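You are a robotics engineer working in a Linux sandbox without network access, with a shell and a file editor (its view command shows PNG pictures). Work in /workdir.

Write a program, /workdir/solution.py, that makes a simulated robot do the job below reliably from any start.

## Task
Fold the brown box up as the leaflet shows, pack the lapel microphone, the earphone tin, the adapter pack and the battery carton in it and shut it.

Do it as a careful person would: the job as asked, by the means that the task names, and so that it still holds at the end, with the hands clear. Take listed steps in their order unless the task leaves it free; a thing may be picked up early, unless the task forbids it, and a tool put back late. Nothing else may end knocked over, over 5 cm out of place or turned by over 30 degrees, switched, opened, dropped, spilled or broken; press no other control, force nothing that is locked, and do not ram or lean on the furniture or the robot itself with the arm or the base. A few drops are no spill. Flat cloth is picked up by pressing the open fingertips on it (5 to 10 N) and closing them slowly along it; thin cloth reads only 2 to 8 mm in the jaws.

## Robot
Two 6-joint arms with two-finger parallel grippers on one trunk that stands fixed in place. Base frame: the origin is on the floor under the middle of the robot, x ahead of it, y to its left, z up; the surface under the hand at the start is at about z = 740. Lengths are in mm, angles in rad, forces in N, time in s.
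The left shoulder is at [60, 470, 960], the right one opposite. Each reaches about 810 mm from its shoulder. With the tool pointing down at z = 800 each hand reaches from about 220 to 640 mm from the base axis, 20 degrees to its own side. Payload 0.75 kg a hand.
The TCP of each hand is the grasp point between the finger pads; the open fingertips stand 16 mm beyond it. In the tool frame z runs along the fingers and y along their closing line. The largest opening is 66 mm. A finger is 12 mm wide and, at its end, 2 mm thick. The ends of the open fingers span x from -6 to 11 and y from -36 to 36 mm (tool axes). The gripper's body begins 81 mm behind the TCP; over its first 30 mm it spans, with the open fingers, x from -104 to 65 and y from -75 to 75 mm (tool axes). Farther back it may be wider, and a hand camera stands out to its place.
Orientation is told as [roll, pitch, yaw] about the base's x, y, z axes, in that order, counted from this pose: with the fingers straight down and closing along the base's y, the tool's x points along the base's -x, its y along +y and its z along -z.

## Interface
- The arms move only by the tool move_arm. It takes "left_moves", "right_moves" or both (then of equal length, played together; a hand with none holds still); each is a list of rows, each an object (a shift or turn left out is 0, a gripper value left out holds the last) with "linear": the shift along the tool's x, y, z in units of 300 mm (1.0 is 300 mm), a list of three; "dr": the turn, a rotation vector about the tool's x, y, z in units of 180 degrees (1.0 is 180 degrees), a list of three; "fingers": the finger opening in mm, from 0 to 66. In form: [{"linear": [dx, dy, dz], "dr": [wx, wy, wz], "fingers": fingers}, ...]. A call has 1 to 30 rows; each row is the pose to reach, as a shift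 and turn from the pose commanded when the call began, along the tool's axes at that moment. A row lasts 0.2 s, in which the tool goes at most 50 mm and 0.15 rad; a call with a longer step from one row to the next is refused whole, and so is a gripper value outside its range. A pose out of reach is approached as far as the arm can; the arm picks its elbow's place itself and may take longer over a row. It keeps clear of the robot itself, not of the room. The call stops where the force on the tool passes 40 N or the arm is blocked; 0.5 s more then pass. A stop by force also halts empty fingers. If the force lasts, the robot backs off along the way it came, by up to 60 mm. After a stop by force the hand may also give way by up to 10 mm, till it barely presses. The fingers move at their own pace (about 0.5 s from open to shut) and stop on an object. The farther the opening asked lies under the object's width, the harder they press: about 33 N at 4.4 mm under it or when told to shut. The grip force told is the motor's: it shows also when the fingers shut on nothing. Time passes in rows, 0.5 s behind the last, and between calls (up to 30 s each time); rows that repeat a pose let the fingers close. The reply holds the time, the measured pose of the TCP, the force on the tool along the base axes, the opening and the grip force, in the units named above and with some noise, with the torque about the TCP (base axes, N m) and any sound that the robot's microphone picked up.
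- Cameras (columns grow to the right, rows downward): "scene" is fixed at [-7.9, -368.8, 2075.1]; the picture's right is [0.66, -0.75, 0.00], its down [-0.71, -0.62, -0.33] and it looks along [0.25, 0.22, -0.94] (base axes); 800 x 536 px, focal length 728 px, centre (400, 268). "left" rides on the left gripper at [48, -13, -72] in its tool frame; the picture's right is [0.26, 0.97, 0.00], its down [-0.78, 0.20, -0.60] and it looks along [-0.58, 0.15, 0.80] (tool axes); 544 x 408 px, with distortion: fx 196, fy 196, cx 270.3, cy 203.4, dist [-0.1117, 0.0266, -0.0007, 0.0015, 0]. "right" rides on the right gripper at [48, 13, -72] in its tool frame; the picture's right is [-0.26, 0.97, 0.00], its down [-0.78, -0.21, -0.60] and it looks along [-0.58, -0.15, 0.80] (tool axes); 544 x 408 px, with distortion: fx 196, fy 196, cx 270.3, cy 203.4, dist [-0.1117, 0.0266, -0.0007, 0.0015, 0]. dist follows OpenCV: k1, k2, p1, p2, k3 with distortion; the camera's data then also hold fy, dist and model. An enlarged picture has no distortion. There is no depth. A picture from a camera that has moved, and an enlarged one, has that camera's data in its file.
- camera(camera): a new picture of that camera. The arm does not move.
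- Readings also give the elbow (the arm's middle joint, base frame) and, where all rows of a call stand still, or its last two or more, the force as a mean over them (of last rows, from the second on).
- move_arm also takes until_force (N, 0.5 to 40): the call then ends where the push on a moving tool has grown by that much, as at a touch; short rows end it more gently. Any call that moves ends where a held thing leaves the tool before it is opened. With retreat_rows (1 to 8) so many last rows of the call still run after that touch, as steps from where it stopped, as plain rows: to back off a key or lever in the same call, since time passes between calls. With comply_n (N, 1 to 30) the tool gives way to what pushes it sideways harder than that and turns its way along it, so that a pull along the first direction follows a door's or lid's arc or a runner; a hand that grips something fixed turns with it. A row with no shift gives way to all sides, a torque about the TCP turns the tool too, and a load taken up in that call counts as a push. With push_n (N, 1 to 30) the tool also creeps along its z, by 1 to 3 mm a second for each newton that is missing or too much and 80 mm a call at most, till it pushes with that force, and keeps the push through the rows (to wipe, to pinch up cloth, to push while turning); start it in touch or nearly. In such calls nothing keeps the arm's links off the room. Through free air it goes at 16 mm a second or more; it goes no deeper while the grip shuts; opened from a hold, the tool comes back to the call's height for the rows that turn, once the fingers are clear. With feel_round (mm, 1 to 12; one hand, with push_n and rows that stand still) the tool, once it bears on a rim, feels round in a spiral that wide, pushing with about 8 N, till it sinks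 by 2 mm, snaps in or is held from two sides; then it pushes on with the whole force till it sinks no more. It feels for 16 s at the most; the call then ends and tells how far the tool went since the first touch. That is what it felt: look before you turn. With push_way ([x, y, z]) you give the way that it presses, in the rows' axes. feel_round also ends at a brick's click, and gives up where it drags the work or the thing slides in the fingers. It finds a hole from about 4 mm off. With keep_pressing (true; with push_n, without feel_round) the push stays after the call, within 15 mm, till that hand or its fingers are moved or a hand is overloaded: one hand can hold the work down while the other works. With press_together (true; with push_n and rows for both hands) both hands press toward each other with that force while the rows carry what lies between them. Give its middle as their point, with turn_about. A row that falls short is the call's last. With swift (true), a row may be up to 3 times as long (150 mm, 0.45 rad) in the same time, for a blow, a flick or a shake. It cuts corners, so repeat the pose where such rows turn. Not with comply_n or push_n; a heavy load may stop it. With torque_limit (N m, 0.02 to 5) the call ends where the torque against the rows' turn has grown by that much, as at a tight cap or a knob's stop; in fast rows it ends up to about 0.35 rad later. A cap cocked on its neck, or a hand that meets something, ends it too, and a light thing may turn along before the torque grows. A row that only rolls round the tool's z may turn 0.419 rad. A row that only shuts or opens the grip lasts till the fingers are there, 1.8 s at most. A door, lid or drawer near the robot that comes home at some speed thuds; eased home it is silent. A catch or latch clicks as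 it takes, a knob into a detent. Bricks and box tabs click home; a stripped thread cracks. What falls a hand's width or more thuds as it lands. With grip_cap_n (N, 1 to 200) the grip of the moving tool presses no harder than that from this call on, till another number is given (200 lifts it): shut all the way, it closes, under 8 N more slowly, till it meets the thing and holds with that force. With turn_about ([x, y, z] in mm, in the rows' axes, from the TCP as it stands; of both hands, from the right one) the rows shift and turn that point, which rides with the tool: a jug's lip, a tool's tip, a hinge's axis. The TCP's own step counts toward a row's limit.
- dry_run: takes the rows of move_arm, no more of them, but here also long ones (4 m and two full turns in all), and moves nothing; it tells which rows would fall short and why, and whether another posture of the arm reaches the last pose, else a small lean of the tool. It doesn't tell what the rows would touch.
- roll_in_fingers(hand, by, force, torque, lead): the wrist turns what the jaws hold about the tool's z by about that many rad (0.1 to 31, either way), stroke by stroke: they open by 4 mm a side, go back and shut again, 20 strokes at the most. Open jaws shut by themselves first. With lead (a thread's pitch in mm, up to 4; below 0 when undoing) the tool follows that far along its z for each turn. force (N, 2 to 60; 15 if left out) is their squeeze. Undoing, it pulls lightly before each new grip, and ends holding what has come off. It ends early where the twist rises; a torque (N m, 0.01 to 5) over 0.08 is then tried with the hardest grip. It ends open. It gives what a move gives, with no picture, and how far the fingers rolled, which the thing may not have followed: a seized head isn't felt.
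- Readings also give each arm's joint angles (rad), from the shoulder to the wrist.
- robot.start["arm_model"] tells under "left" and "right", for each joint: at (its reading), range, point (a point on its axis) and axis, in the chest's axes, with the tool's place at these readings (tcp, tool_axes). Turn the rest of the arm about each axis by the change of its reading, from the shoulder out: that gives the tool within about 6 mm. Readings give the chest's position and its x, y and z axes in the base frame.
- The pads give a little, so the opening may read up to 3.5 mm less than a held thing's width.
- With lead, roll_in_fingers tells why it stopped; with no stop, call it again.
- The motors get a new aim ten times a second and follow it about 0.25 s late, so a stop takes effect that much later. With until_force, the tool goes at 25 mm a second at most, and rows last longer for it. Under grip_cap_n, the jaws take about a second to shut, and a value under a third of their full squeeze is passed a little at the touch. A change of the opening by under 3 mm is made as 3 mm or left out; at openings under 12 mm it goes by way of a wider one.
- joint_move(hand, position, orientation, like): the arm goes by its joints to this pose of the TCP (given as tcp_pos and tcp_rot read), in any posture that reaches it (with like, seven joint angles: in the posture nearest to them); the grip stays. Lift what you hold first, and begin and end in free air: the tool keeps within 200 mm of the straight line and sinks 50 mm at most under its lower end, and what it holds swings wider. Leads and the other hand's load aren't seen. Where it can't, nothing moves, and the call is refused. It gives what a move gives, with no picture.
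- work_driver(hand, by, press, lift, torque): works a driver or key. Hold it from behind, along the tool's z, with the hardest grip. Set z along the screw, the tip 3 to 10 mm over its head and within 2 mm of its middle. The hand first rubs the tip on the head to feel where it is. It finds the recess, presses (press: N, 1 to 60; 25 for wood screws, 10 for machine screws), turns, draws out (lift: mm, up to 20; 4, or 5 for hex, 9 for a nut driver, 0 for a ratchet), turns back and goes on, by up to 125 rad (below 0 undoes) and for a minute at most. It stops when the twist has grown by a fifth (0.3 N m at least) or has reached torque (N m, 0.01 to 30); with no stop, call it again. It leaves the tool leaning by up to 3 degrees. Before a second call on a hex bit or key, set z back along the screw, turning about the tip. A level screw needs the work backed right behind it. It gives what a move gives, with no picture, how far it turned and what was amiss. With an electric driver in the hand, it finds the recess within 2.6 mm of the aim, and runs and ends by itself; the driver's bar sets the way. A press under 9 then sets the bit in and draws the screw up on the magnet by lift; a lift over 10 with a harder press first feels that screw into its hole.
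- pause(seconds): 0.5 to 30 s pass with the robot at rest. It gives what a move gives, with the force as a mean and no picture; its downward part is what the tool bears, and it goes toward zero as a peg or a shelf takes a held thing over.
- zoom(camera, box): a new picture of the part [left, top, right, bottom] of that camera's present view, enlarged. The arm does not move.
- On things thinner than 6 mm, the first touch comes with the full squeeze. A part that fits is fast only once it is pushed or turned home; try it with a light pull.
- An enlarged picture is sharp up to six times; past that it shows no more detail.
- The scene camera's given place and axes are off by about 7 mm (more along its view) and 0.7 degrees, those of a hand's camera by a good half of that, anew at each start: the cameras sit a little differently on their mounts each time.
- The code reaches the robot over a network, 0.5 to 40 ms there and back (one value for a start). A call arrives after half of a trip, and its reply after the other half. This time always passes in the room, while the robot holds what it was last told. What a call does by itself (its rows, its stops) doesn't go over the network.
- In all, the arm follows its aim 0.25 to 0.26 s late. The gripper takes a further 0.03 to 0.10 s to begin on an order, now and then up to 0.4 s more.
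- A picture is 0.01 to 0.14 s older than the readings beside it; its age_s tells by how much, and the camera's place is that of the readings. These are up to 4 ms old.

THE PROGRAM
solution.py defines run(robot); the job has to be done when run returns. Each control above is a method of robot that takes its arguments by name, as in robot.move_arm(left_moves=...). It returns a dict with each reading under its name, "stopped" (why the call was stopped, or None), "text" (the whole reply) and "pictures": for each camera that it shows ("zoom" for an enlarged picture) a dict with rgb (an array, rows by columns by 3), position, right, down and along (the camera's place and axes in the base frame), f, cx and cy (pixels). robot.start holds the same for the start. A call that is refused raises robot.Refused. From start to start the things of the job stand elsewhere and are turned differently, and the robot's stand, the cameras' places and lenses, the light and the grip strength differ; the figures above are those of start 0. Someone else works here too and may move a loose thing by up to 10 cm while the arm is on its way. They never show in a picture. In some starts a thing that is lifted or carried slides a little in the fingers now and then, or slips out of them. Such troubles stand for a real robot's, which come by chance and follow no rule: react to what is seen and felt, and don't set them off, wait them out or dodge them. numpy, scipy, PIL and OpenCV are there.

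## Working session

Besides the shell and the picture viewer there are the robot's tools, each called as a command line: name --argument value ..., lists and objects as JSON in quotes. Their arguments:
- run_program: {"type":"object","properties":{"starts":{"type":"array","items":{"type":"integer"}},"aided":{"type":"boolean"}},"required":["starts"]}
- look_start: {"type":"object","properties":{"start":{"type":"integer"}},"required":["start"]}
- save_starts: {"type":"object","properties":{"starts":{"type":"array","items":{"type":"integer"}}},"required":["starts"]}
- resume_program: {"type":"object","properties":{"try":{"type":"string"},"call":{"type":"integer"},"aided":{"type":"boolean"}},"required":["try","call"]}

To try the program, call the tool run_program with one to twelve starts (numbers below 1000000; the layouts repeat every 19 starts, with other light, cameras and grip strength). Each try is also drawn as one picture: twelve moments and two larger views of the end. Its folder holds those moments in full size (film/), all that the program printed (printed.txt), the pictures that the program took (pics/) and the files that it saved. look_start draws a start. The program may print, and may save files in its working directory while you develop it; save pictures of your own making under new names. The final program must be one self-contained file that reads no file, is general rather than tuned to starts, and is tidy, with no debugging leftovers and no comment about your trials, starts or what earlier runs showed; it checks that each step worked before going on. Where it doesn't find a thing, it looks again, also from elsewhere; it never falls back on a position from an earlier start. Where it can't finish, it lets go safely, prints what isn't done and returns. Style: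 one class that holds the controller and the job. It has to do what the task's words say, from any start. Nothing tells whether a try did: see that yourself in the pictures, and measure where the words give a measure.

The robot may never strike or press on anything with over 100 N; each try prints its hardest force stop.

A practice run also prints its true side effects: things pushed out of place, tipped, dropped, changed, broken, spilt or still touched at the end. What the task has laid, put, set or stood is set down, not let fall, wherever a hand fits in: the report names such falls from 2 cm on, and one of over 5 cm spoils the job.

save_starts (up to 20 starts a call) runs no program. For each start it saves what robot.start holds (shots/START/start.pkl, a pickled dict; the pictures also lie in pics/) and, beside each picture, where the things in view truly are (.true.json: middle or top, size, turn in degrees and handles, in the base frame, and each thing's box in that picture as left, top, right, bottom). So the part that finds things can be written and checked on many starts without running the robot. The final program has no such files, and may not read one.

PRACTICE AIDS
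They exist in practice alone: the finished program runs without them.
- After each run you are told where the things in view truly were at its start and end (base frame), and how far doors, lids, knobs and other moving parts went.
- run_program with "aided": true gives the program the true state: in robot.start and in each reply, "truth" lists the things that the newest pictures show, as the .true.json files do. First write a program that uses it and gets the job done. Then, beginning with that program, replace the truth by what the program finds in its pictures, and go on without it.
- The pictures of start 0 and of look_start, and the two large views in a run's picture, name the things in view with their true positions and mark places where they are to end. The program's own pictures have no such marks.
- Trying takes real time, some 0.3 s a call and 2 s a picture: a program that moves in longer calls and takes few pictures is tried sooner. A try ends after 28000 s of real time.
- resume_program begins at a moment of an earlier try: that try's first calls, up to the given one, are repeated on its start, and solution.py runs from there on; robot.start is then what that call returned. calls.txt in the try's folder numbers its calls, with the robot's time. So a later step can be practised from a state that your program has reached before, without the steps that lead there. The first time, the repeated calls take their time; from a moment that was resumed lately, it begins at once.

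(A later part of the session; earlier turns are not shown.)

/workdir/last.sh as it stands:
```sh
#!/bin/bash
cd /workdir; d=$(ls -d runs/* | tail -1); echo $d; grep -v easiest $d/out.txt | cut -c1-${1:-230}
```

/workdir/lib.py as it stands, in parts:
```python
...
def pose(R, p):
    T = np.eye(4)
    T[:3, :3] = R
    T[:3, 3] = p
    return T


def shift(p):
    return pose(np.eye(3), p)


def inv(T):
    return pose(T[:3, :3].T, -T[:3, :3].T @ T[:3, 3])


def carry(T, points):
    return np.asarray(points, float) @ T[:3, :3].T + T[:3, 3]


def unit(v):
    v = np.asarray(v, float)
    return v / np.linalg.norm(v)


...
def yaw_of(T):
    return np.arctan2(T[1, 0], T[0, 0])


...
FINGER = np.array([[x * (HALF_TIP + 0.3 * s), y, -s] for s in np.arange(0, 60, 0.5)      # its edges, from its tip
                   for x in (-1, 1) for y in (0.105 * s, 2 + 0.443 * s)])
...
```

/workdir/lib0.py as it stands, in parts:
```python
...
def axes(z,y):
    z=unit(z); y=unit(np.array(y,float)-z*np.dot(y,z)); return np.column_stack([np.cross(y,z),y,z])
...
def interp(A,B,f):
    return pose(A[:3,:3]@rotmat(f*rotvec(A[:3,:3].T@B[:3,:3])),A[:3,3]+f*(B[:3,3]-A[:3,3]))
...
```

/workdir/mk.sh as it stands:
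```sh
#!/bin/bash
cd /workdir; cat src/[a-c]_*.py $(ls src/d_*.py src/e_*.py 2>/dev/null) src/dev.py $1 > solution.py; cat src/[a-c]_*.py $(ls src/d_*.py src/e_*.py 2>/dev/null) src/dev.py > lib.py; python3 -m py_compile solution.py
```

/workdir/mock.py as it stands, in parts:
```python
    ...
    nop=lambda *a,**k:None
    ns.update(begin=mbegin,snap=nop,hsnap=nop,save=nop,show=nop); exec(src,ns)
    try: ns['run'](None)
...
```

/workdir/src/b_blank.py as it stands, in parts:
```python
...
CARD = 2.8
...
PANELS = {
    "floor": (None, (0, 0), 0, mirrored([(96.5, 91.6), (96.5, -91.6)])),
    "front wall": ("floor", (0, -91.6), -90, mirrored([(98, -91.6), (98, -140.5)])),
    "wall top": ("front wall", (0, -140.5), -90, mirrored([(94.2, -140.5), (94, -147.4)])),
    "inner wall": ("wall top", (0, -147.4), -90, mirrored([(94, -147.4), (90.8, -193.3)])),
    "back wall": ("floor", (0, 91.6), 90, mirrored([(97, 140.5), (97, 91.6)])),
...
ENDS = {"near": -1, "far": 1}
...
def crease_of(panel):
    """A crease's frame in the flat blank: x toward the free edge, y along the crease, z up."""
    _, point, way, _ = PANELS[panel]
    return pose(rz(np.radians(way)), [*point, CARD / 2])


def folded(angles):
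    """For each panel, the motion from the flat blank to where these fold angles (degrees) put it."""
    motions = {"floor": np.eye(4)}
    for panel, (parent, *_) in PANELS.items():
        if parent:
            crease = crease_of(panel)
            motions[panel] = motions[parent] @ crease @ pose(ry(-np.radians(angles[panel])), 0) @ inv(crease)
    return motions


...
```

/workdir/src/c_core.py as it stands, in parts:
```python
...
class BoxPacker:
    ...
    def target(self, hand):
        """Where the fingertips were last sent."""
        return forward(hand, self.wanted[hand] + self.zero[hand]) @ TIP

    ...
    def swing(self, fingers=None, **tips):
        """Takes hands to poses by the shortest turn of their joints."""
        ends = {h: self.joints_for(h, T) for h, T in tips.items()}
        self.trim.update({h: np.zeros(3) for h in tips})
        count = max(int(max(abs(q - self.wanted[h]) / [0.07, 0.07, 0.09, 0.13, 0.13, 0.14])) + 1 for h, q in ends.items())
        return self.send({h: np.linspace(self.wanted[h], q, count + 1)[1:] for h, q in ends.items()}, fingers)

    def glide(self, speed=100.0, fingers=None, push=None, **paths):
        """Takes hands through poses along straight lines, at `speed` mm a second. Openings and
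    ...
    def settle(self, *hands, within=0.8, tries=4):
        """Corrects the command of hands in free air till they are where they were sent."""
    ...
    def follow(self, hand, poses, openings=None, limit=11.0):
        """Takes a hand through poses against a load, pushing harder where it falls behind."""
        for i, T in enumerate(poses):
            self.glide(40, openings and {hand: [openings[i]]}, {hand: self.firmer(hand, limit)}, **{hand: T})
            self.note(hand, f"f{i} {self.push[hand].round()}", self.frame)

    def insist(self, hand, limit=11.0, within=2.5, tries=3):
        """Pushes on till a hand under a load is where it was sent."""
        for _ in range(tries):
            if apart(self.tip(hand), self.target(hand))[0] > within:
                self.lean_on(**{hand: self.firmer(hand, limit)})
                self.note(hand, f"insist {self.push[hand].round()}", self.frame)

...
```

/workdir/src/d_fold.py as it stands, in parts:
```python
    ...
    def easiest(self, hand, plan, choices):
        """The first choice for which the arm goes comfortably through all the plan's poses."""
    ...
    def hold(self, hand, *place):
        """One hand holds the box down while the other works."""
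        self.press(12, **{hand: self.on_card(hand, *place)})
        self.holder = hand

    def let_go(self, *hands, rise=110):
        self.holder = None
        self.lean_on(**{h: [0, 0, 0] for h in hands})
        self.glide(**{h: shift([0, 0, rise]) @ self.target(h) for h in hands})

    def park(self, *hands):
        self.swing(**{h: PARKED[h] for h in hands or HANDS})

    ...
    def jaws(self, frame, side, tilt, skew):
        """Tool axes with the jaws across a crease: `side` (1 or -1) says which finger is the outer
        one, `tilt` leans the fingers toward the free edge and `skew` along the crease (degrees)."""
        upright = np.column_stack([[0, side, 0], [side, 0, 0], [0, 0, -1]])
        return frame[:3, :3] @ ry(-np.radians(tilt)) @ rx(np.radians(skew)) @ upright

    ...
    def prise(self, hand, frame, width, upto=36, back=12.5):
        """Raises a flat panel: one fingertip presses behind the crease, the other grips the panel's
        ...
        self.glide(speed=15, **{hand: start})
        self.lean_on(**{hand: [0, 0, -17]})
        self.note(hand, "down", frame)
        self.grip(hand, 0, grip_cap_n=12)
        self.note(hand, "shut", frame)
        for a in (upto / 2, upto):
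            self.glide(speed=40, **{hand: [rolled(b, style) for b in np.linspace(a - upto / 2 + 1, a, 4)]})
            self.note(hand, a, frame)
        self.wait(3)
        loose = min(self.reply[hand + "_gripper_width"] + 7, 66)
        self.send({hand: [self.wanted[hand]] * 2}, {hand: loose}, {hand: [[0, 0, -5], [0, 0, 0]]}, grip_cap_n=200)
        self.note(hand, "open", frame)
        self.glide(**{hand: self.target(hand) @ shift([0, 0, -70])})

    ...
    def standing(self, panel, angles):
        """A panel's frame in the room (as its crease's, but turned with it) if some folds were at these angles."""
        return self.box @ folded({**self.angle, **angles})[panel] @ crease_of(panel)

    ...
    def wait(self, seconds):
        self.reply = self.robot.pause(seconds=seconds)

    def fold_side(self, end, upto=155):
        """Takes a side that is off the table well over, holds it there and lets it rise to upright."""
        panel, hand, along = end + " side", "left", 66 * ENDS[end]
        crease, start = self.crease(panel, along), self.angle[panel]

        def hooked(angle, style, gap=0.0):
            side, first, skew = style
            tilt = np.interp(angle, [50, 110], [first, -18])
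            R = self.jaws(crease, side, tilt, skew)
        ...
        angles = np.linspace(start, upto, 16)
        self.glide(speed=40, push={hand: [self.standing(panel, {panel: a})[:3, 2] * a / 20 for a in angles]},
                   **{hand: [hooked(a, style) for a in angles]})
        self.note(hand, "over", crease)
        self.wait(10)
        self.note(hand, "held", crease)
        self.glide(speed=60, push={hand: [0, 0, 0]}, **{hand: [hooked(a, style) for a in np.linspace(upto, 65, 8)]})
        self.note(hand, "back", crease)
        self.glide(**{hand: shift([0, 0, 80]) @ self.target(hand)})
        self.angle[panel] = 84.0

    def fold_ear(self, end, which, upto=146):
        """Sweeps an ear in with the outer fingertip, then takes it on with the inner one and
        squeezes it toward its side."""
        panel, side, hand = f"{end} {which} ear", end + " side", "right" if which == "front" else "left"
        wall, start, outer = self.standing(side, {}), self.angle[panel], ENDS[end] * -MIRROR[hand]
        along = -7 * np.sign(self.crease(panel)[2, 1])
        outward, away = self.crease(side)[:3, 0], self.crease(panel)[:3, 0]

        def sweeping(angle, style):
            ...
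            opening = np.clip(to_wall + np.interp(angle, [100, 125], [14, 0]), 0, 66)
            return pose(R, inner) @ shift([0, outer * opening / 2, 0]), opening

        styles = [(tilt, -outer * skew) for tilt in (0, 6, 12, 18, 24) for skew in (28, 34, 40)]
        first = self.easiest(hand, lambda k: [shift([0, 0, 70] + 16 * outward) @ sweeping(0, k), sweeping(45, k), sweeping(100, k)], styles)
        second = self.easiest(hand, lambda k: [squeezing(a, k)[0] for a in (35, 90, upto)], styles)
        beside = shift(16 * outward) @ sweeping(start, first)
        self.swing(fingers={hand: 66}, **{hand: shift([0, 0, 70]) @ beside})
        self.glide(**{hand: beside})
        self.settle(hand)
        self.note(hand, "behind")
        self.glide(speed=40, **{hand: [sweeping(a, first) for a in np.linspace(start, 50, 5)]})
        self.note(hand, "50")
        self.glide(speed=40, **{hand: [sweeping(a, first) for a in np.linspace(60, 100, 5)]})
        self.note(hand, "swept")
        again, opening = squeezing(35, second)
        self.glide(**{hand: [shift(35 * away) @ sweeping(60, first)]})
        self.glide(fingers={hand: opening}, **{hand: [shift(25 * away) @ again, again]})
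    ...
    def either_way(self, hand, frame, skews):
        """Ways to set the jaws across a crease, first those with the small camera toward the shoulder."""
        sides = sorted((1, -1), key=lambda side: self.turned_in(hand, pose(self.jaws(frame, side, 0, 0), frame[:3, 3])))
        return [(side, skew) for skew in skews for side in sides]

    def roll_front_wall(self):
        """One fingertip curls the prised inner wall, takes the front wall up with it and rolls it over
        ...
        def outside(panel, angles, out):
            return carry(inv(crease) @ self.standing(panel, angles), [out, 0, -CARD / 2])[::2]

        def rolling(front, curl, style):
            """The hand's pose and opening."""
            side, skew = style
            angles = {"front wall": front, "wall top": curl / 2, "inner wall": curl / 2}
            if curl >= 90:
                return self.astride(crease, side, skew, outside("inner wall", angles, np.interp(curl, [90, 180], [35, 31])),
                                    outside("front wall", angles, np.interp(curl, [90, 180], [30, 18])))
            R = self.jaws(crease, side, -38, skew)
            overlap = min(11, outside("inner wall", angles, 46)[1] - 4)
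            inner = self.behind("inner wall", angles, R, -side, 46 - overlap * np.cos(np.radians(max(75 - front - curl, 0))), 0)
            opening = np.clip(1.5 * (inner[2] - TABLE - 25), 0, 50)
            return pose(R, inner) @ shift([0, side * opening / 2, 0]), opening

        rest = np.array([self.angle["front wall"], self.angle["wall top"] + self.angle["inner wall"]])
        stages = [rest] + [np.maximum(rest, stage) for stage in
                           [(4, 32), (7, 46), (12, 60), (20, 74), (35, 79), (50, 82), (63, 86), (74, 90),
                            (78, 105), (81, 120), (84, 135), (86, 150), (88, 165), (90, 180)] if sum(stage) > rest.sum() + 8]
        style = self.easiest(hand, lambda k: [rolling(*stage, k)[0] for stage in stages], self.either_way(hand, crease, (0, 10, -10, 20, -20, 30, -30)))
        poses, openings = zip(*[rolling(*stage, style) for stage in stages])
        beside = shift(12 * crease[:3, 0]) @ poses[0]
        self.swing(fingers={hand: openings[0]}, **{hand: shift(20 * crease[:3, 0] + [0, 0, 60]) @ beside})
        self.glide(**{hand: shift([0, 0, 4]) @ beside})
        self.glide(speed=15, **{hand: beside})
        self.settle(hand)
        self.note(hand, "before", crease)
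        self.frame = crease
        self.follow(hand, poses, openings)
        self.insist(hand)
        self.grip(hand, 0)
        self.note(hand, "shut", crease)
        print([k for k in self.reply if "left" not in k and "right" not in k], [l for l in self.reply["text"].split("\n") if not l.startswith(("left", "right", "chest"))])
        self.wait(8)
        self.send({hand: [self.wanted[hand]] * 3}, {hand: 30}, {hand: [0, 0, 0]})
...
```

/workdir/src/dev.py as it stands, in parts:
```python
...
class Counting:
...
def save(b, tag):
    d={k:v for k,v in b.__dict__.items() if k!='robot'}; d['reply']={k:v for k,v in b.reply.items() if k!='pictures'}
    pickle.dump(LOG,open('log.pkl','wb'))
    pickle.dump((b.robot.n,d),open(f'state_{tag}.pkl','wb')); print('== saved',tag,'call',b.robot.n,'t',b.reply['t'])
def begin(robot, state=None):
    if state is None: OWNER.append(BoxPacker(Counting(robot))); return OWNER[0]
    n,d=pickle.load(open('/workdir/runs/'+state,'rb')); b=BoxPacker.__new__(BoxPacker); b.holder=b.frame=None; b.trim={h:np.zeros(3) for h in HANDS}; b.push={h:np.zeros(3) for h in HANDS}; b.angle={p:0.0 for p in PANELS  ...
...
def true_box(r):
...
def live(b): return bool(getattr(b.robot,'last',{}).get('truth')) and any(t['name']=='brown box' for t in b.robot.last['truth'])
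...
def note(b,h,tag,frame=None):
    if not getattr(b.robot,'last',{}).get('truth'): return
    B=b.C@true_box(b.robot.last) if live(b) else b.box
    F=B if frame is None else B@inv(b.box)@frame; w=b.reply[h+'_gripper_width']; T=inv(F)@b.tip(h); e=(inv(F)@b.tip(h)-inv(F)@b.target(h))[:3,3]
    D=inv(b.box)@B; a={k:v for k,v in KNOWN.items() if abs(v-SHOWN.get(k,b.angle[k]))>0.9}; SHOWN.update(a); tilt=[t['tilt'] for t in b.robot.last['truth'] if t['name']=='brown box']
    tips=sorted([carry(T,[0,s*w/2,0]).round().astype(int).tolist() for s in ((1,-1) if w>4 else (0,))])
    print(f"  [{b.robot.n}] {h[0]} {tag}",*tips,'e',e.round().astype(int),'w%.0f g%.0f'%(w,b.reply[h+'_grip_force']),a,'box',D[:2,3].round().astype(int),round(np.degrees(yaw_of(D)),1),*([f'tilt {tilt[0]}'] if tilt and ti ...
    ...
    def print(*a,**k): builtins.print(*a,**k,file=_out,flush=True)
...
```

resume_program --try "018_start14" --call 197 --aided true

```text
start 14: the program ran to its end; ended at 471 s after 50 calls; force stops 1, the hardest at 47 N; side effects: none; picture: runs/024_start14/film.png
truly, at the start (base frame, mm): brown box middle [427.0, 28.0, 741.0], turned -6.0 degrees; lapel microphone middle [560.0, -266.0, 754.0], turned -80.0 degrees; brown box inside top [427.0, 30.0, 743.0], turned -6.0 degrees; earphone tin middle [480.0, -276.0, 754.0], turned -83.0 degrees; adapter pack middle [405.0, -284.0, 754.0], turned -86.0 degrees; battery carton middle [339.0, -292.0, 753.0], turned -79.0 degrees; goods tray middle [453.0, -279.0, 745.0], turned -83.0 degrees; brown box left side middle [307.0, 42.0, 741.0], turned to 0.0 degrees (shut 90.0, open 0.0); brown box left front ear middle [294.0, -75.0, 741.0], turned to -0.0 degrees (shut 90.0, open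 0.0); brown box front wall middle [414.0, -87.0, 741.0], turned to -0.0 degrees (shut 90.0, open 0.0); brown box inner wall middle [408.0, -142.0, 741.0], turned to 0.0 degrees (shut 90.0, open 0.0); brown box wall top middle [411.0, -115.0, 741.0], turned to -0.0 degrees (shut 90.0, open 0.0); brown box left back ear middle [320.0, 157.0, 741.0], turned to 0.0 degrees (shut 90.0, open 0.0); brown box back wall middle [440.0, 144.0, 741.0], turned to -0.0 degrees (shut 90.0, open 0.0); brown box right side middle [548.0, 14.0, 741.0], turned to 0.0 degrees (shut 90.0, open 0.0); brown box right front ear middle [534.0, -102.0, 741.0], turned to -0.0 degrees (shut 90.0, open 0.0)
truly, at the end (base frame, mm): brown box middle [449.0, 88.0, 741.0], turned 2.0 degrees; lapel microphone middle [560.0, -266.0, 754.0], turned -80.0 degrees; brown box inside top [449.0, 89.0, 743.0], turned 2.0 degrees; earphone tin middle [480.0, -276.0, 754.0], turned -83.0 degrees; adapter pack middle [405.0, -284.0, 754.0], turned -86.0 degrees; battery carton middle [339.0, -292.0, 753.0], turned -79.0 degrees; brown box lid flap middle [438.0, 421.0, 742.0], turned to 0.3 degrees (shut 90.0, open 0.0); brown box left lid wing middle [330.0, 314.0, 742.0], turned to 0.5 degrees (shut 90.0, open 0.0); brown box lid middle [441.0, 315.0, 741.0], turned to 0.0 degrees (shut 90.0, open 0.0); goods tray middle [453.0, -279.0, 745.0], turned -83.0 degrees; brown box right lid wing middle [552.0, 322.0, 742.0], turned to 0.3 degrees (shut 90.0, open 0.0); brown box left back ear middle [368.0, 176.0, 773.0], turned to 83.8 degrees (shut 90.0, open 0.0); brown box back wall middle [445.0, 204.0, 741.0], turned to -0.0 degrees (shut 90.0, open 0.0)
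truly, parts that move: brown box left side turns from 90 (shut) to 0 (open) degrees: 0 at the start, 0 to 90.2 on the way, 72.6 at the end; brown box left front ear turns from 90 (shut) to 0 (open) degrees: -0 at the start, -0 to 86.4 on the way, 84.3 at the end; brown box front wall turns from 90 (shut) to 0 (open) degrees: -0 at the start, -0.2 to 0.2 on the way, 0.2 at the end; brown box inner wall turns from 90 (shut) to 0 (open) degrees: 0 at the start, 0 to 31.2 on the way, 10.3 at the end; brown box wall top turns from 90 (shut) to 0 (open) degrees: -0 at the start, -1.5 to 4.2 on the way, -1.4 at the end; brown box left back ear turns from 90 (shut) to 0 (open) degrees: 0 at the start, 0 to 83.9 on the way, 83.8 at the end; brown box back wall turns from 90 (shut) to 0 (open) degrees: -0 at the start, -0 to 0.1 on the way, -0 at the end; brown box right side turns from 90 (shut) to 0 (open) degrees: 0 at the start, 0 to 78.1 on the way, 78 at the end
solution.py:499: RuntimeWarning: divide by zero encountered in scalar divide
  return force * min(1.0, limit / np.linalg.norm(force))
```

```bash
cd /workdir; ./last.sh 250
```

```text
runs/024_start14
  [210] r down [-2, -2, 0] [64, -1, -2] e [ 0 -2 -1] w66 g0 {} box [0 0] -0.1
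  [211] r shut [-2, -1, 1] [45, -1, -2] e [-9 -2 -1] w47 g12 {} box [ 0 -1] -0.2
  [212] r 18.0 [-2, -1, 3] [43, -1, 15] e [ 0 -7  0] w46 g10 {'wall top': 4.2, 'inner wall': 14.0} box [0 0] -0.1
  [213] r 36 [-1, 0, 6] [36, -2, 28] e [ 2 -6  0] w44 g11 {'near side': 89.0, 'wall top': 3.3, 'inner wall': 30.3} box [0 0] -0.0
  [215] r open [-2, 6, 6] [40, 6, 33] e [3 1 2] w50 g0 {'near side': 90.2, 'near front ear': 82.6, 'wall top': -1.3, 'inner wall': 9.7} box [0 0] 0.1
== saved prised call 216 t 424.1
  [223] r before [115, 16, 2] e [2 8 6] w0 g20 {'near side': 72.6, 'near front ear': 86.4} box [-3 -1] -1.4
STOP stopped in row 2 (right hand): the force on the tool passed its limit at 47 N (the readings are from after the stop); the commanded pose is now the measured one []
  [224] r f0 [0. 0. 0.] [115, 16, 2] e [0 0 0] w0 g20 {} box [-2 -1] -1.5
  [225] r f1 [0. 0. 0.] [93, 8, 18] e [1 2 1] w0 g20 {'near front ear': 84.3} box [-2 -1] -1.4
  [226] r f2 [-0.  1. -1.] [82, 7, 31] [92, 7, 23] e [-1  0 -1] w13 g0 {} box [-2 -1] -1.4
  [227] r f3 [-1. -1.  1.] [69, 6, 47] [96, 6, 26] e [ 1 -1  0] w34 g0 {} box [-2 -1] -1.4
  [228] r f4 [ 1.  2. -1.] [48, 6, 59] [87, 7, 28] e [-2  0  1] w50 g0 {} box [-2 -1] -1.4
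  [229] r f5 [-0.  0. -1.] [30, 6, 70] [69, 7, 39] e [0 1 2] w50 g0 {} box [-2 -1] -1.4
  [230] r f6 [ 0.  1. -2.] [10, 5, 70] [49, 5, 39] e [ 1  0 -3] w50 g0 {} box [-2 -1] -1.4
  [231] r f7 [-1. -0.  0.] [-8, 5, 71] [31, 5, 40] e [ 2  0 -1] w50 g0 {} box [-2 -2] -1.4
  [232] r f8 [ 0.  1. -0.] [-25, 8, 65] [9, 8, 28] e [-1 -2 -1] w50 g0 {} box [-2 -2] -1.4
  [233] r f9 [0. 1. 0.] [-31, 9, 56] [5, 10, 30] e [-1  0  2] w44 g0 {} box [-2 -2] -1.5
  [234] r f10 [ 0.  0. -0.] [-30, 10, 44] [5, 10, 27] e [0 0 0] w39 g0 {} box [-2 -2] -1.5
  [235] r f11 [ 0.  0. -0.] [-29, 8, 33] [3, 9, 25] e [ 0 -1 -1] w33 g0 {} box [-2 -2] -1.5
  [236] r f12 [ 0.  0. -0.] [-24, 9, 28] [1, 9, 24] e [0 0 1] w25 g0 {} box [-2 -2] -1.5
  [237] r f13 [ 1.  1. -1.] [-18, 10, 22] [0, 11, 22] e [0 1 0] w18 g0 {} box [-2 -2] -1.5
  [238] r f14 [ 0.  0. -0.] [-10, 10, 20] [0, 10, 20] e [0 1 0] w10 g0 {} box [-2 -2] -1.5
  [239] r shut [-5, 10, 19] e [0 1 0] w0 g20 {} box [-2 -2] -1.5
['stopped', 'text', 't', 'chest position', 'chest axes', 'stops so far', 'truth', 'pictures'] ['t: 452.3', 'stops so far: 1, the hardest at 47 N']
  [241] r open [-22, 11, 20] [8, 11, 20] e [-1  1  0] w30 g0 {} box [-2 -2] -1.5
  [242] r off [-23, 8, 109] [7, 9, 109] e [-2 -1 -1] w30 g0 {} box [-2 -2] -1.5
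SEE 247 wall [447.  87.] 1.6 {'wall top': -1.4, 'inner wall': 10.3, 'near side': 72.6, 'near front ear': 84.3, 'near back ear': 83.8, 'far side': 78.0, 'far front ear': 80.8, 'far back ear': 86.2}
== saved wall call 247 t 470.8
```

```bash
cd /workdir; python3 - <<'EOF'
s=open('src/b_blank.py').read()
s=s.replace('''def folded(angles):''','''def width_of(panel):
    """From a panel's crease to its free edge."""
    return carry(inv(crease_of(panel)), [(x, y, 0) for x, y in PANELS[panel][3]])[:, 0].max()


def folded(angles):''')
open('src/b_blank.py','w').write(s)
s=open('src/c_core.py').read()
s=s.replace("return force * min(1.0, limit / np.linalg.norm(force))","return force * limit / max(np.linalg.norm(force), limit)")
open('src/c_core.py','w').write(s)

s=open('src/d_fold.py').read()
s=s.replace("        self.wait(3)\n        loose","        self.wait(7)\n        loose")
s=s.replace("self.glide(**{hand: self.target(hand) @ shift([0, 0, -70])})","self.glide(**{hand: shift([0, 0, 80]) @ self.target(hand)})")
i=s.index('    def fold_side('); j=s.index('    def fold_ear(')
s=s[:i]+'''    def under(self, crease, panel, angles, R, finger, overlap):
        """Where the tip of a finger (1 or -1) is when it touches a raised panel from outside,
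        `overlap` mm from the free edge; R holds the tool's axes."""
        root, _, edge = face = carry(inv(crease) @ self.standing(panel, angles), [[f * width_of(panel), 0, -CARD / 2] for f in (0, 0.5, 1)])
        points = (FINGER * [1, finger, 1]) @ R.T @ crease[:3, :3]
        low = max(edge[2] - overlap * (1 if edge[0] > root[0] else unit(edge - root)[2]), 1.0)
        up = low - points[:, 2].min()
        points = points[up + points[:, 2] < max(edge[2], low) + 1.5]
        return carry(crease, [(np.interp(up + points[:, 2], face[:, 2], face[:, 0]) - points[:, 0]).max(), 0, up])

    def hook(self, hand, crease, panel, stages, styles, seconds):
        """Gets the outer fingertip under a raised panel's edge, takes the panel through stages of
        fold angles, holds it at the last and lets it come back."""
        def hooked(stage, style):
            side, first, skew = style
            R = self.jaws(crease, side, np.interp(sum(stage.values()), [30, 90], [first, -15]), skew)
            return pose(R, self.under(crease, panel, stage, R, side, 12)) @ shift([0, -33 * side, 0])

        def path(style):
            poses = [hooked(stage, style) for stage in stages]
            beside = shift(9 * crease[:3, 0]) @ poses[0]
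            bite = [shift(-d * crease[:3, 0]) @ T for d, T in zip((2, 2.5, 2), poses)]
            return [shift([0, 0, 80]) @ beside, beside] + bite + poses[3:]

        above, beside, *poses = path(self.easiest(hand, path, styles))
        self.swing(fingers={hand: 66}, **{hand: above})
        self.glide(**{hand: shift([0, 0, 5]) @ beside})
        self.glide(speed=15, **{hand: beside})
        self.settle(hand, tries=2)
        self.note(hand, "beside", crease)
        self.frame = crease
        self.follow(hand, poses)
        self.insist(hand)
        self.wait(seconds)
        self.note(hand, "held", crease)
        back = [T for T, stage in zip(poses, stages) if sum(stage.values()) > 0.45 * sum(stages[-1].values())][::-1]
        self.glide(speed=60, push={hand: [0, 0, 0]}, **{hand: back + [shift(8 * crease[:3, 0]) @ back[-1]]})
        self.note(hand, "back", crease)
        self.glide(**{hand: shift([0, 0, 80]) @ self.target(hand)})

    def fold_side(self, end, upto=141):
        """Takes a prised side well over, so that it comes back to just short of upright."""
        panel, s = end + " side", ENDS[end]
        start = self.angle[panel]
        stages = [{panel: a} for a in (start, start + 10, *np.arange(upto, start + 18, -16)[::-1])]
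        self.hook("left", self.crease(panel, 66 * s), panel, stages,
                  [(s, tilt, -s * skew) for tilt in (-24, -18, -12, -6, 0) for skew in (10, 20, 30, 40)], 10)
        self.angle[panel] = 83.0

    def curl_inner_wall(self):
        """Curls the prised inner wall while the front wall is still low."""
        crease, start = self.crease("front wall"), self.angle["wall top"] + self.angle["inner wall"]
        stages = [{"front wall": self.angle["front wall"] + front, "wall top": curl / 2, "inner wall": curl / 2}
                  for front, curl in zip((0, 2, 4, 6, 7, 8, 8), np.linspace(start, 88, 7))]
        self.hook("right", crease, "inner wall", stages,
                  [(side, -30, skew) for side, skew in self.either_way("right", crease, (0, 10, -10, 20, -20))], 3)

'''+s[j:]
i=s.index('            overlap = min(11, outside("inner wall"'); j=s.index('            opening = np.clip(1.5 *')
s=s[:i]+'''            inner = self.under(crease, "inner wall", angles, R, -side, 13)
'''+s[j:]
s=s.replace("[(4, 32), (7, 46), (12, 60), (20, 74), (35, 79)","[(10, 55), (20, 72), (35, 79)")
s=s.replace('''        self.glide(**{hand: shift([0, 0, 4]) @ beside})
        self.glide(speed=15, **{hand: beside})
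        self.settle(hand)
        self.note(hand, "before", crease)''','''        self.glide(**{hand: beside})
        self.note(hand, "before", crease)''')
open('src/d_fold.py','w').write(s)
s=open('src/dev.py').read()
s+='''
def sync(b):
    """truth instead of a look, without moving the hands"""
    if live(b): b.box=b.C@true_box(b.robot.last); b.angle.update(KNOWN); print('SYNC',b.robot.n,b.box[:2,3].round(),round(np.degrees(yaw_of(b.box)),1),{k:v for k,v in b.angle.items() if abs(v)>0.9})
'''
open('src/dev.py','w').write(s)
s=open('mock.py').read()
s=s.replace("snap=nop,","sync=nop,snap=nop,")
open('mock.py','w').write(s)
EOF
cat > e10.py <<'EOF'
def run(robot):
    b=begin(robot,'013_start14/state_slid.pkl'); b.park(); b.see('slid')
    b.hold('left',0,48,35,-82)
    b.prise('right',b.crease('inner wall',0),45.9,upto=38,back=1.5); b.angle['inner wall']=14; b.let_go('left'); b.park(); b.see('p1')
    for end,s in ENDS.items():
        b.hold('right',-5*s,-48,35,82)
        b.prise('left',b.crease(end+' side',66*s),49.1,upto=40); b.angle[end+' side']=16; sync(b)
        b.fold_side(end); b.let_go('right'); b.park(); b.see(end)
    save(b,'sides')
    b.note=lambda *a:None
    for which,holder,spot in (('front','left',(0,48,35,-82)),('back','right',(0,-48,35,82))):
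        b.hold(holder,*spot)
        for end in ENDS: b.fold_ear(end,which)
        b.let_go(holder); b.park(); b.see(which)
    del b.note; save(b,'ears')
    b.hold('left',0,48,35,-82)
    b.curl_inner_wall(); b.angle.update({'wall top':18,'inner wall':20}); sync(b); save(b,'curled')
    b.roll_front_wall()
    b.let_go('left'); b.park(); b.see('wall'); save(b,'wall')
EOF
./mk.sh e10.py; python3 mock.py e10.py
```

```text
  File "/workdir/mock.py", line 104
    ns.update(begin=mbegin,sync=nop,snap=nop,hsync=nop,snap=nop,save=nop,show=nop); exec(src,ns)
                                                       ^^^^^^^^
SyntaxError: keyword argument repeated: snap
```

```bash
cd /workdir; sed -i 's/hsync=nop,snap=nop/hsnap=nop/' mock.py; python3 mock.py e10.py
```

```text
RESUME 013_start14 42
  easiest right (-1, 0, 40) 2.6
  easiest left (-1, 0, 0) 17.1
  easiest left (-1, -24, 10) 2.3
  easiest left (-1, -10, -10) 0.9
  easiest left (1, -12, -40) 1.3
  easiest right (0, -28.0) 16.2
  easiest right (0, -28.0) 12.7
  easiest right (0, 28.0) 7.4
  easiest right (12, 34.0) 0.5
  easiest left (0, 28.0) 18.6
  easiest left (0, 28.0) 12.7
  easiest left (0, -28.0) 25.1
  easiest left (0, -28.0) 14.6
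  easiest right (-1, -30, 0) 14.3
  easiest right (-1, 10) -1.3
['stopped', 'text', 't'] ['']
MOCK {'left q5': (16.8, 36), 'left lim': (8.2, 57), 'right lim': (7.4, 101), 'hands': (-3.3, (32, 'd405', 'd405'))}
```

```bash
cd /workdir; python3 - <<'EOF'
s=open('e10.py').read()
i=s.index("    for end,s in ENDS"); j=s.index("    save(b,'sides')")
s=s[:i]+'''    b.hold('right',0,-115,35,82)
    for end,s in ENDS.items():
        b.prise('left',b.crease(end+' side',66*s),49.1,upto=40); b.angle[end+' side']=16
    b.let_go('right'); b.park(); b.see('p2'); save(b,'prised')
    b.hold('right',0,-48,35,82)
    for end,s in ENDS.items(): b.fold_side(end)
    b.let_go('right'); b.park(); b.see('sides')
'''+s[j:]
open('e10.py','w').write(s)
EOF
./mk.sh e10.py; python3 mock.py e10.py | tail -1
```

```text
MOCK {'left q5': (16.8, 54), 'left lim': (8.2, 37), 'right lim': (7.4, 101)}
```

resume_program --try "013_start14" --call 42 --aided true

```text
start 14: the program crashed; ended at 323 s after 131 calls; force stops 0; side effects: kit box is still touched; picture: runs/025_start14/film.png
truly, at the start (base frame, mm): brown box middle [427.0, 28.0, 741.0], turned -6.0 degrees; lapel microphone middle [560.0, -266.0, 754.0], turned -80.0 degrees; brown box inside top [427.0, 30.0, 743.0], turned -6.0 degrees; earphone tin middle [480.0, -276.0, 754.0], turned -83.0 degrees; adapter pack middle [405.0, -284.0, 754.0], turned -86.0 degrees; battery carton middle [339.0, -292.0, 753.0], turned -79.0 degrees; goods tray middle [453.0, -279.0, 745.0], turned -83.0 degrees; brown box left side middle [307.0, 42.0, 741.0], turned to 0.0 degrees (shut 90.0, open 0.0); brown box left front ear middle [294.0, -75.0, 741.0], turned to -0.0 degrees (shut 90.0, open 0.0); brown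 box front wall middle [414.0, -87.0, 741.0], turned to -0.0 degrees (shut 90.0, open 0.0); brown box inner wall middle [408.0, -142.0, 741.0], turned to 0.0 degrees (shut 90.0, open 0.0); brown box wall top middle [411.0, -115.0, 741.0], turned to -0.0 degrees (shut 90.0, open 0.0); brown box left back ear middle [320.0, 157.0, 741.0], turned to 0.0 degrees (shut 90.0, open 0.0); brown box back wall middle [440.0, 144.0, 741.0], turned to -0.0 degrees (shut 90.0, open 0.0); brown box right side middle [548.0, 14.0, 741.0], turned to 0.0 degrees (shut 90.0, open 0.0); brown box right front ear middle [534.0, -102.0, 741.0], turned to -0.0 degrees (shut 90.0, open 0.0)
truly, at the end (base frame, mm): brown box middle [442.0, 88.0, 741.0], turned 1.0 degrees; lapel microphone middle [560.0, -266.0, 754.0], turned -80.0 degrees; brown box inside top [442.0, 90.0, 743.0], turned 1.0 degrees; earphone tin middle [480.0, -276.0, 754.0], turned -83.0 degrees; adapter pack middle [405.0, -284.0, 754.0], turned -86.0 degrees; battery carton middle [339.0, -292.0, 753.0], turned -79.0 degrees; brown box right front ear middle [566.0, -26.0, 743.0], turned to 0.2 degrees (shut 90.0, open 0.0); brown box back wall middle [439.0, 204.0, 741.0], turned to 0.1 degrees (shut 90.0, open 0.0); brown box wall top middle [446.0, -56.0, 742.0], turned to 0.4 degrees (shut 90.0, open 0.0); brown box inner wall middle [447.0, -83.0, 747.0], turned to 12.8 degrees (shut 90.0, open 0.0); brown box front wall middle [445.0, -28.0, 742.0], turned to 0.2 degrees (shut 90.0, open 0.0); brown box left side middle [342.0, 85.0, 766.0], turned to 81.1 degrees (shut 90.0, open 0.0); brown box left back ear middle [339.0, 201.0, 766.0], turned to -0.3 degrees (shut 90.0, open 0.0); brown box right side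 middle [563.0, 91.0, 743.0], turned to 2.4 degrees (shut 90.0, open 0.0); brown box right back ear middle [560.0, 207.0, 743.0], turned to 0.1 degrees (shut 90.0, open 0.0); brown box left front ear middle [373.0, -4.0, 770.0], turned to 86.4 degrees (shut 90.0, open 0.0)
truly, parts that move: brown box left side turns from 90 (shut) to 0 (open) degrees: 0 at the start, 0 to 140.4 on the way, 81.1 at the end; brown box left front ear turns from 90 (shut) to 0 (open) degrees: -0 at the start, -12.4 to 145.5 on the way, 86.4 at the end; brown box front wall turns from 90 (shut) to 0 (open) degrees: -0 at the start, -0.2 to 0.5 on the way, 0.2 at the end; brown box inner wall turns from 90 (shut) to 0 (open) degrees: 0 at the start, 0 to 33.8 on the way, 12.8 at the end; brown box wall top turns from 90 (shut) to 0 (open) degrees: -0 at the start, -0.9 to 1.5 on the way, 0.4 at the end; brown box left back ear turns from 90 (shut) to 0 (open) degrees: 0 at the start, -12.3 to 0.1 on the way, -0.3 at the end; brown box back wall turns from 90 (shut) to 0 (open) degrees: -0 at the start, -0.7 to 0.2 on the way, 0.1 at the end; brown box right side turns from 90 (shut) to 0 (open) degrees: 0 at the start, 0 to 19.2 on the way, 2.4 at the end
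Traceback (most recent call last):
  File "solution.py", line 962, in run
    for end in ENDS: b.fold_ear(end,which)
                     ~~~~~~~~~~^^^^^^^^^^^
  File "solution.py", line 807, in fold_ear
    self.glide(**{hand: beside})
    ~~~~~~~~~~^^^^^^^^^^^^^^^^^^
  File "solution.py", line 478, in glide
    joints[h] += [self.joints_for(h, blend(p[i], p[i + 1], (k + 1) / count)) for k in range(count)]
                  ~~~~~~~~~~~~~~~^^^^^^^^^^^^^^^^^^^^^^^^^^^^^^^^^^^^^^^^^^^
  File "solution.py", line 411, in joints_for
    raise GiveUp(f"the {hand} hand can't reach {tip[:3, 3].round()}")
<run_path>.GiveUp: the right hand can't reach [543. -39. 684.]
```

```bash
cd /workdir; ./last.sh 200
```

```text
runs/025_start14
SEE 45 slid [439.  85.] 0.3 {'near wing': 0.7}
  [56] r down [-1, 1, 1] [65, 1, -2] e [ 0  1 -1] w66 g0 {} box [0 0] -0.0
  [57] r shut [1, 1, 1] [58, 1, -2] e [-2  0 -1] w57 g10 {} box [ 0 -1] 0.0
  [58] r 19.0 [1, 1, 3] [42, 1, 15] e [ 1 -4  0] w44 g11 {'wall top': 1.4, 'inner wall': 16.4} box [0 0] 0.1
  [59] r 38 [-2, 1, 6] [34, 0, 30] e [ 1 -4  0] w43 g10 {'inner wall': 33.5} box [0 0] 0.1
  [61] r open [-3, 1, 5] [37, 1, 33] e [2 0 2] w49 g0 {'wall top': -0.9, 'inner wall': 12.6} box [1 0] 0.7
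SEE 67 p1 [440.  85.] 0.9 {'wall top': -0.9, 'inner wall': 12.6, 'near wing': 0.7}
  [80] l down [-12, 3, 1] [54, 2, -1] e [0 2 0] w66 g0 {'wall top': 0.3} box [1 1] 0.2
  [81] l shut [-9, 3, 1] [50, 1, -2] e [2 2 0] w59 g10 {} box [-1  2] 1.1
  [82] l 20.0 [-9, 2, 1] [46, 0, 14] e [ 4  1 -1] w57 g10 {'near side': 18.8} box [-1  2] 1.1
  [83] l 40 [-7, 2, 1] [39, 0, 28] e [ 6  1 -1] w53 g11 {'near side': 38.2} box [-1  2] 1.1
  [85] l open [-8, 2, 2] [42, 1, 32] e [7 2 1] w59 g0 {'near side': 17.8} box [-1  2] 1.1
  [96] l down [-11, -9, 0] [55, -10, -2] e [-1  1 -2] w66 g0 {} box [-1  2] 1.1
  [97] l shut [-11, -9, 0] [48, -9, -2] e [-3  1 -2] w59 g12 {} box [0 3] 0.6
  [98] l 20.0 [-7, -9, 2] [45, -9, 14] e [-1  3 -2] w54 g9 {'far side': 19.2} box [-2  3] 1.5
  [99] l 40 [-2, -10, 3] e [-16   2 -14] w3 g0 {'far side': 3.1} box [-1  3] 1.2
  [101] l open [7, -7, 10] [12, -8, 13] e [-5  4 -6] w6 g0 {} box [-1  3] 1.3
SEE 107 p2 [440.  87.] 2.2 {'inner wall': 12.7, 'near side': 17.8, 'near wing': 0.7, 'far side': 3.1}
== saved prised call 107 t 202.6
  [116] l beside [-11, 0, 30] [49, 0, 3] e [-1 -1  0] w66 g0 {} box [0 0] -0.0
  [117] l f0 [-1.  0.  1.] [-18, 2, 31] [42, 1, 4] e [3 1 0] w66 g1 {} box [0 0] -0.0
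  [118] l f1 [ 1. -0. -1.] [-21, 2, 36] [40, 1, 9] e [ 4  1 -3] w66 g0 {'near side': 25.2} box [0 0] -0.0
  [119] l f2 [2. 1. 1.] [-29, 1, 46] [32, 1, 21] e [ 2 -1 -2] w66 g0 {'near side': 42.2} box [1 1] -0.7
  [120] l f3 [3. 0. 2.] [-39, 1, 52] [24, 1, 30] e [ 2 -1 -2] w66 g0 {'near side': 56.9} box [1 1] -0.8
  [121] l f4 [ 4. -0.  3.] [-50, 1, 58] [13, 1, 38] e [ 1 -1  1] w66 g1 {'near side': 73.2} box [1 1] -0.8
  [122] l f5 [ 6. -2.  0.] [-62, 0, 57] [2, 0, 39] e [ 0 -1  1] w66 g0 {'near side': 90.3} box [1 1] -0.8
  [123] l f6 [ 8. -4. -2.] [-74, 0, 56] [-11, 0, 38] e [-2 -1  1] w66 g1 {'near side': 109.3} box [1 1] -0.9
  [124] l f7 [ 7. -5. -3.] [-84, 2, 52] [-21, 3, 34] e [-2  1  2] w66 g1 {'near side': 124.2} box [1 1] -0.9
  [125] l f8 [ 6. -4. -4.] [-90, 3, 48] [-27, 3, 29] e [0 2 4] w66 g0 {'near back ear': -1.4, 'near side': 135.5, 'near front ear': -1.5} box [1 0] -0.9
  [126] l insist [ 7. -5. -7.] [-92, 3, 46] [-28, 3, 28] e [-2  2  2] w66 g0 {'near back ear': -7.3, 'near side': 138.3, 'near front ear': -7.3} box [1 0] -0.9
  [127] l insist [ 6. -4. -8.] [-92, 2, 45] [-28, 3, 28] e [-2  2  2] w66 g1 {'near back ear': -9.2, 'near front ear': -9.2} box [1 0] -0.9
  [128] l insist [ 5. -3. -8.] [-93, 3, 45] [-29, 3, 27] e [-2  2  2] w66 g0 {'near back ear': -10.5, 'near side': 139.8, 'near front ear': -10.6} box [1 0] -0.9
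  [129] l held [-93, 2, 45] [-29, 3, 27] e [-3  2  1] w66 g0 {'near back ear': -12.3, 'near front ear': -12.4} box [1 0] -1.0
  [130] l back [-43, -1, 57] [19, 0, 37] e [-1 -2  0] w66 g0 {'near back ear': -0.3, 'near side': 83.5, 'near front ear': -0.3} box [1 0] -1.0
  [136] l beside [-10, 1, 17] [54, 2, 4] e [-3  0 -1] w66 g0 {} box [1 0] -0.9
  [137] l f0 [ 2. -1. -1.] [-18, 3, 19] [46, 4, 6] e [0 2 2] w66 g0 {} box [1 0] -0.9
  [138] l f1 [ 4. -3. -3.] [-21, 2, 18] [44, 3, 5] e [1 1 1] w66 g1 {} box [1 0] -0.9
  [139] l f2 [ 4. -3. -3.] [-30, 0, 27] [35, 1, 13] e [-2 -1 -1] w66 g0 {} box [1 0] -0.9
  [140] l f3 [ 5. -3. -3.] [-36, 0, 39] [29, 1, 24] e [-2  0 -1] w66 g0 {} box [1 0] -1.0
  [141] l f4 [ 7. -4. -4.] [-42, -1, 49] [22, 1, 34] e [ 2 -1  0] w66 g0 {} box [1 0] -1.0
  [142] l f5 [ 5. -3. -3.] [-54, 0, 55] [10, 2, 39] e [1 0 0] w66 g0 {} box [1 0] -1.0
  [143] l f6 [ 4. -2. -3.] [-63, -1, 57] [0, 0, 41] e [ 2 -1  0] w66 g0 {} box [1 0] -1.0
  [144] l f7 [ 2. -1. -2.] [-75, 0, 56] [-12, 1, 40] e [0 0 1] w66 g0 {} box [1 1] -1.0
  [145] l f8 [ 2. -1. -2.] [-86, 0, 51] [-22, 1, 34] e [-1  0  0] w66 g0 {} box [1 1] -1.0
  [146] l f9 [ 3. -2. -2.] [-93, 0, 45] [-30, 2, 28] e [0 1 0] w66 g0 {} box [1 1] -1.0
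  [147] l held [-93, 0, 46] [-30, 1, 30] e [0 0 2] w66 g0 {} box [0 1] -1.0
  [148] l back [-51, 1, 54] [12, 2, 38] e [-4  0 -1] w66 g0 {} box [0 1] -1.0
SEE 154 sides [440.  87.] 1.2 {'inner wall': 12.8, 'near side': 83.4, 'far side': 2.4}
== saved sides call 154 t 281.1
```

```bash
cd /workdir; ls; ls runs 2>/dev/null | tail -5; wc -l src/*; cat mk.sh last.sh
```

```text
__pycache__
an1.py
an10.py
an11.py
an2.py
an3.py
an4.py
an5.py
an6.py
an7.py
an8.py
an9.py
e1.py
e10.py
e2.py
e3.py
e4.py
e5.py
e6.py
e7.py
e8.py
e9.py
last.sh
lib.py
lib0.py
mk.sh
mock.py
pics
rect.py
runs
sheet.py
shots
solution.py
src
start0
tmp
vis0.py
021_start14
022_start14
023_start14
024_start14
025_start14
  168 src/a_geom.py
  189 src/b_blank.py
  244 src/c_core.py
  273 src/d_fold.py
   72 src/dev.py
  946 total
#!/bin/bash
cd /workdir; cat src/[a-c]_*.py $(ls src/d_*.py src/e_*.py 2>/dev/null) src/dev.py $1 > solution.py; cat src/[a-c]_*.py $(ls src/d_*.py src/e_*.py 2>/dev/null) src/dev.py > lib.py; python3 -m py_compile solution.py
#!/bin/bash
cd /workdir; d=$(ls -d runs/* | tail -1); echo $d; grep -v easiest $d/out.txt | cut -c1-${1:-230}
```

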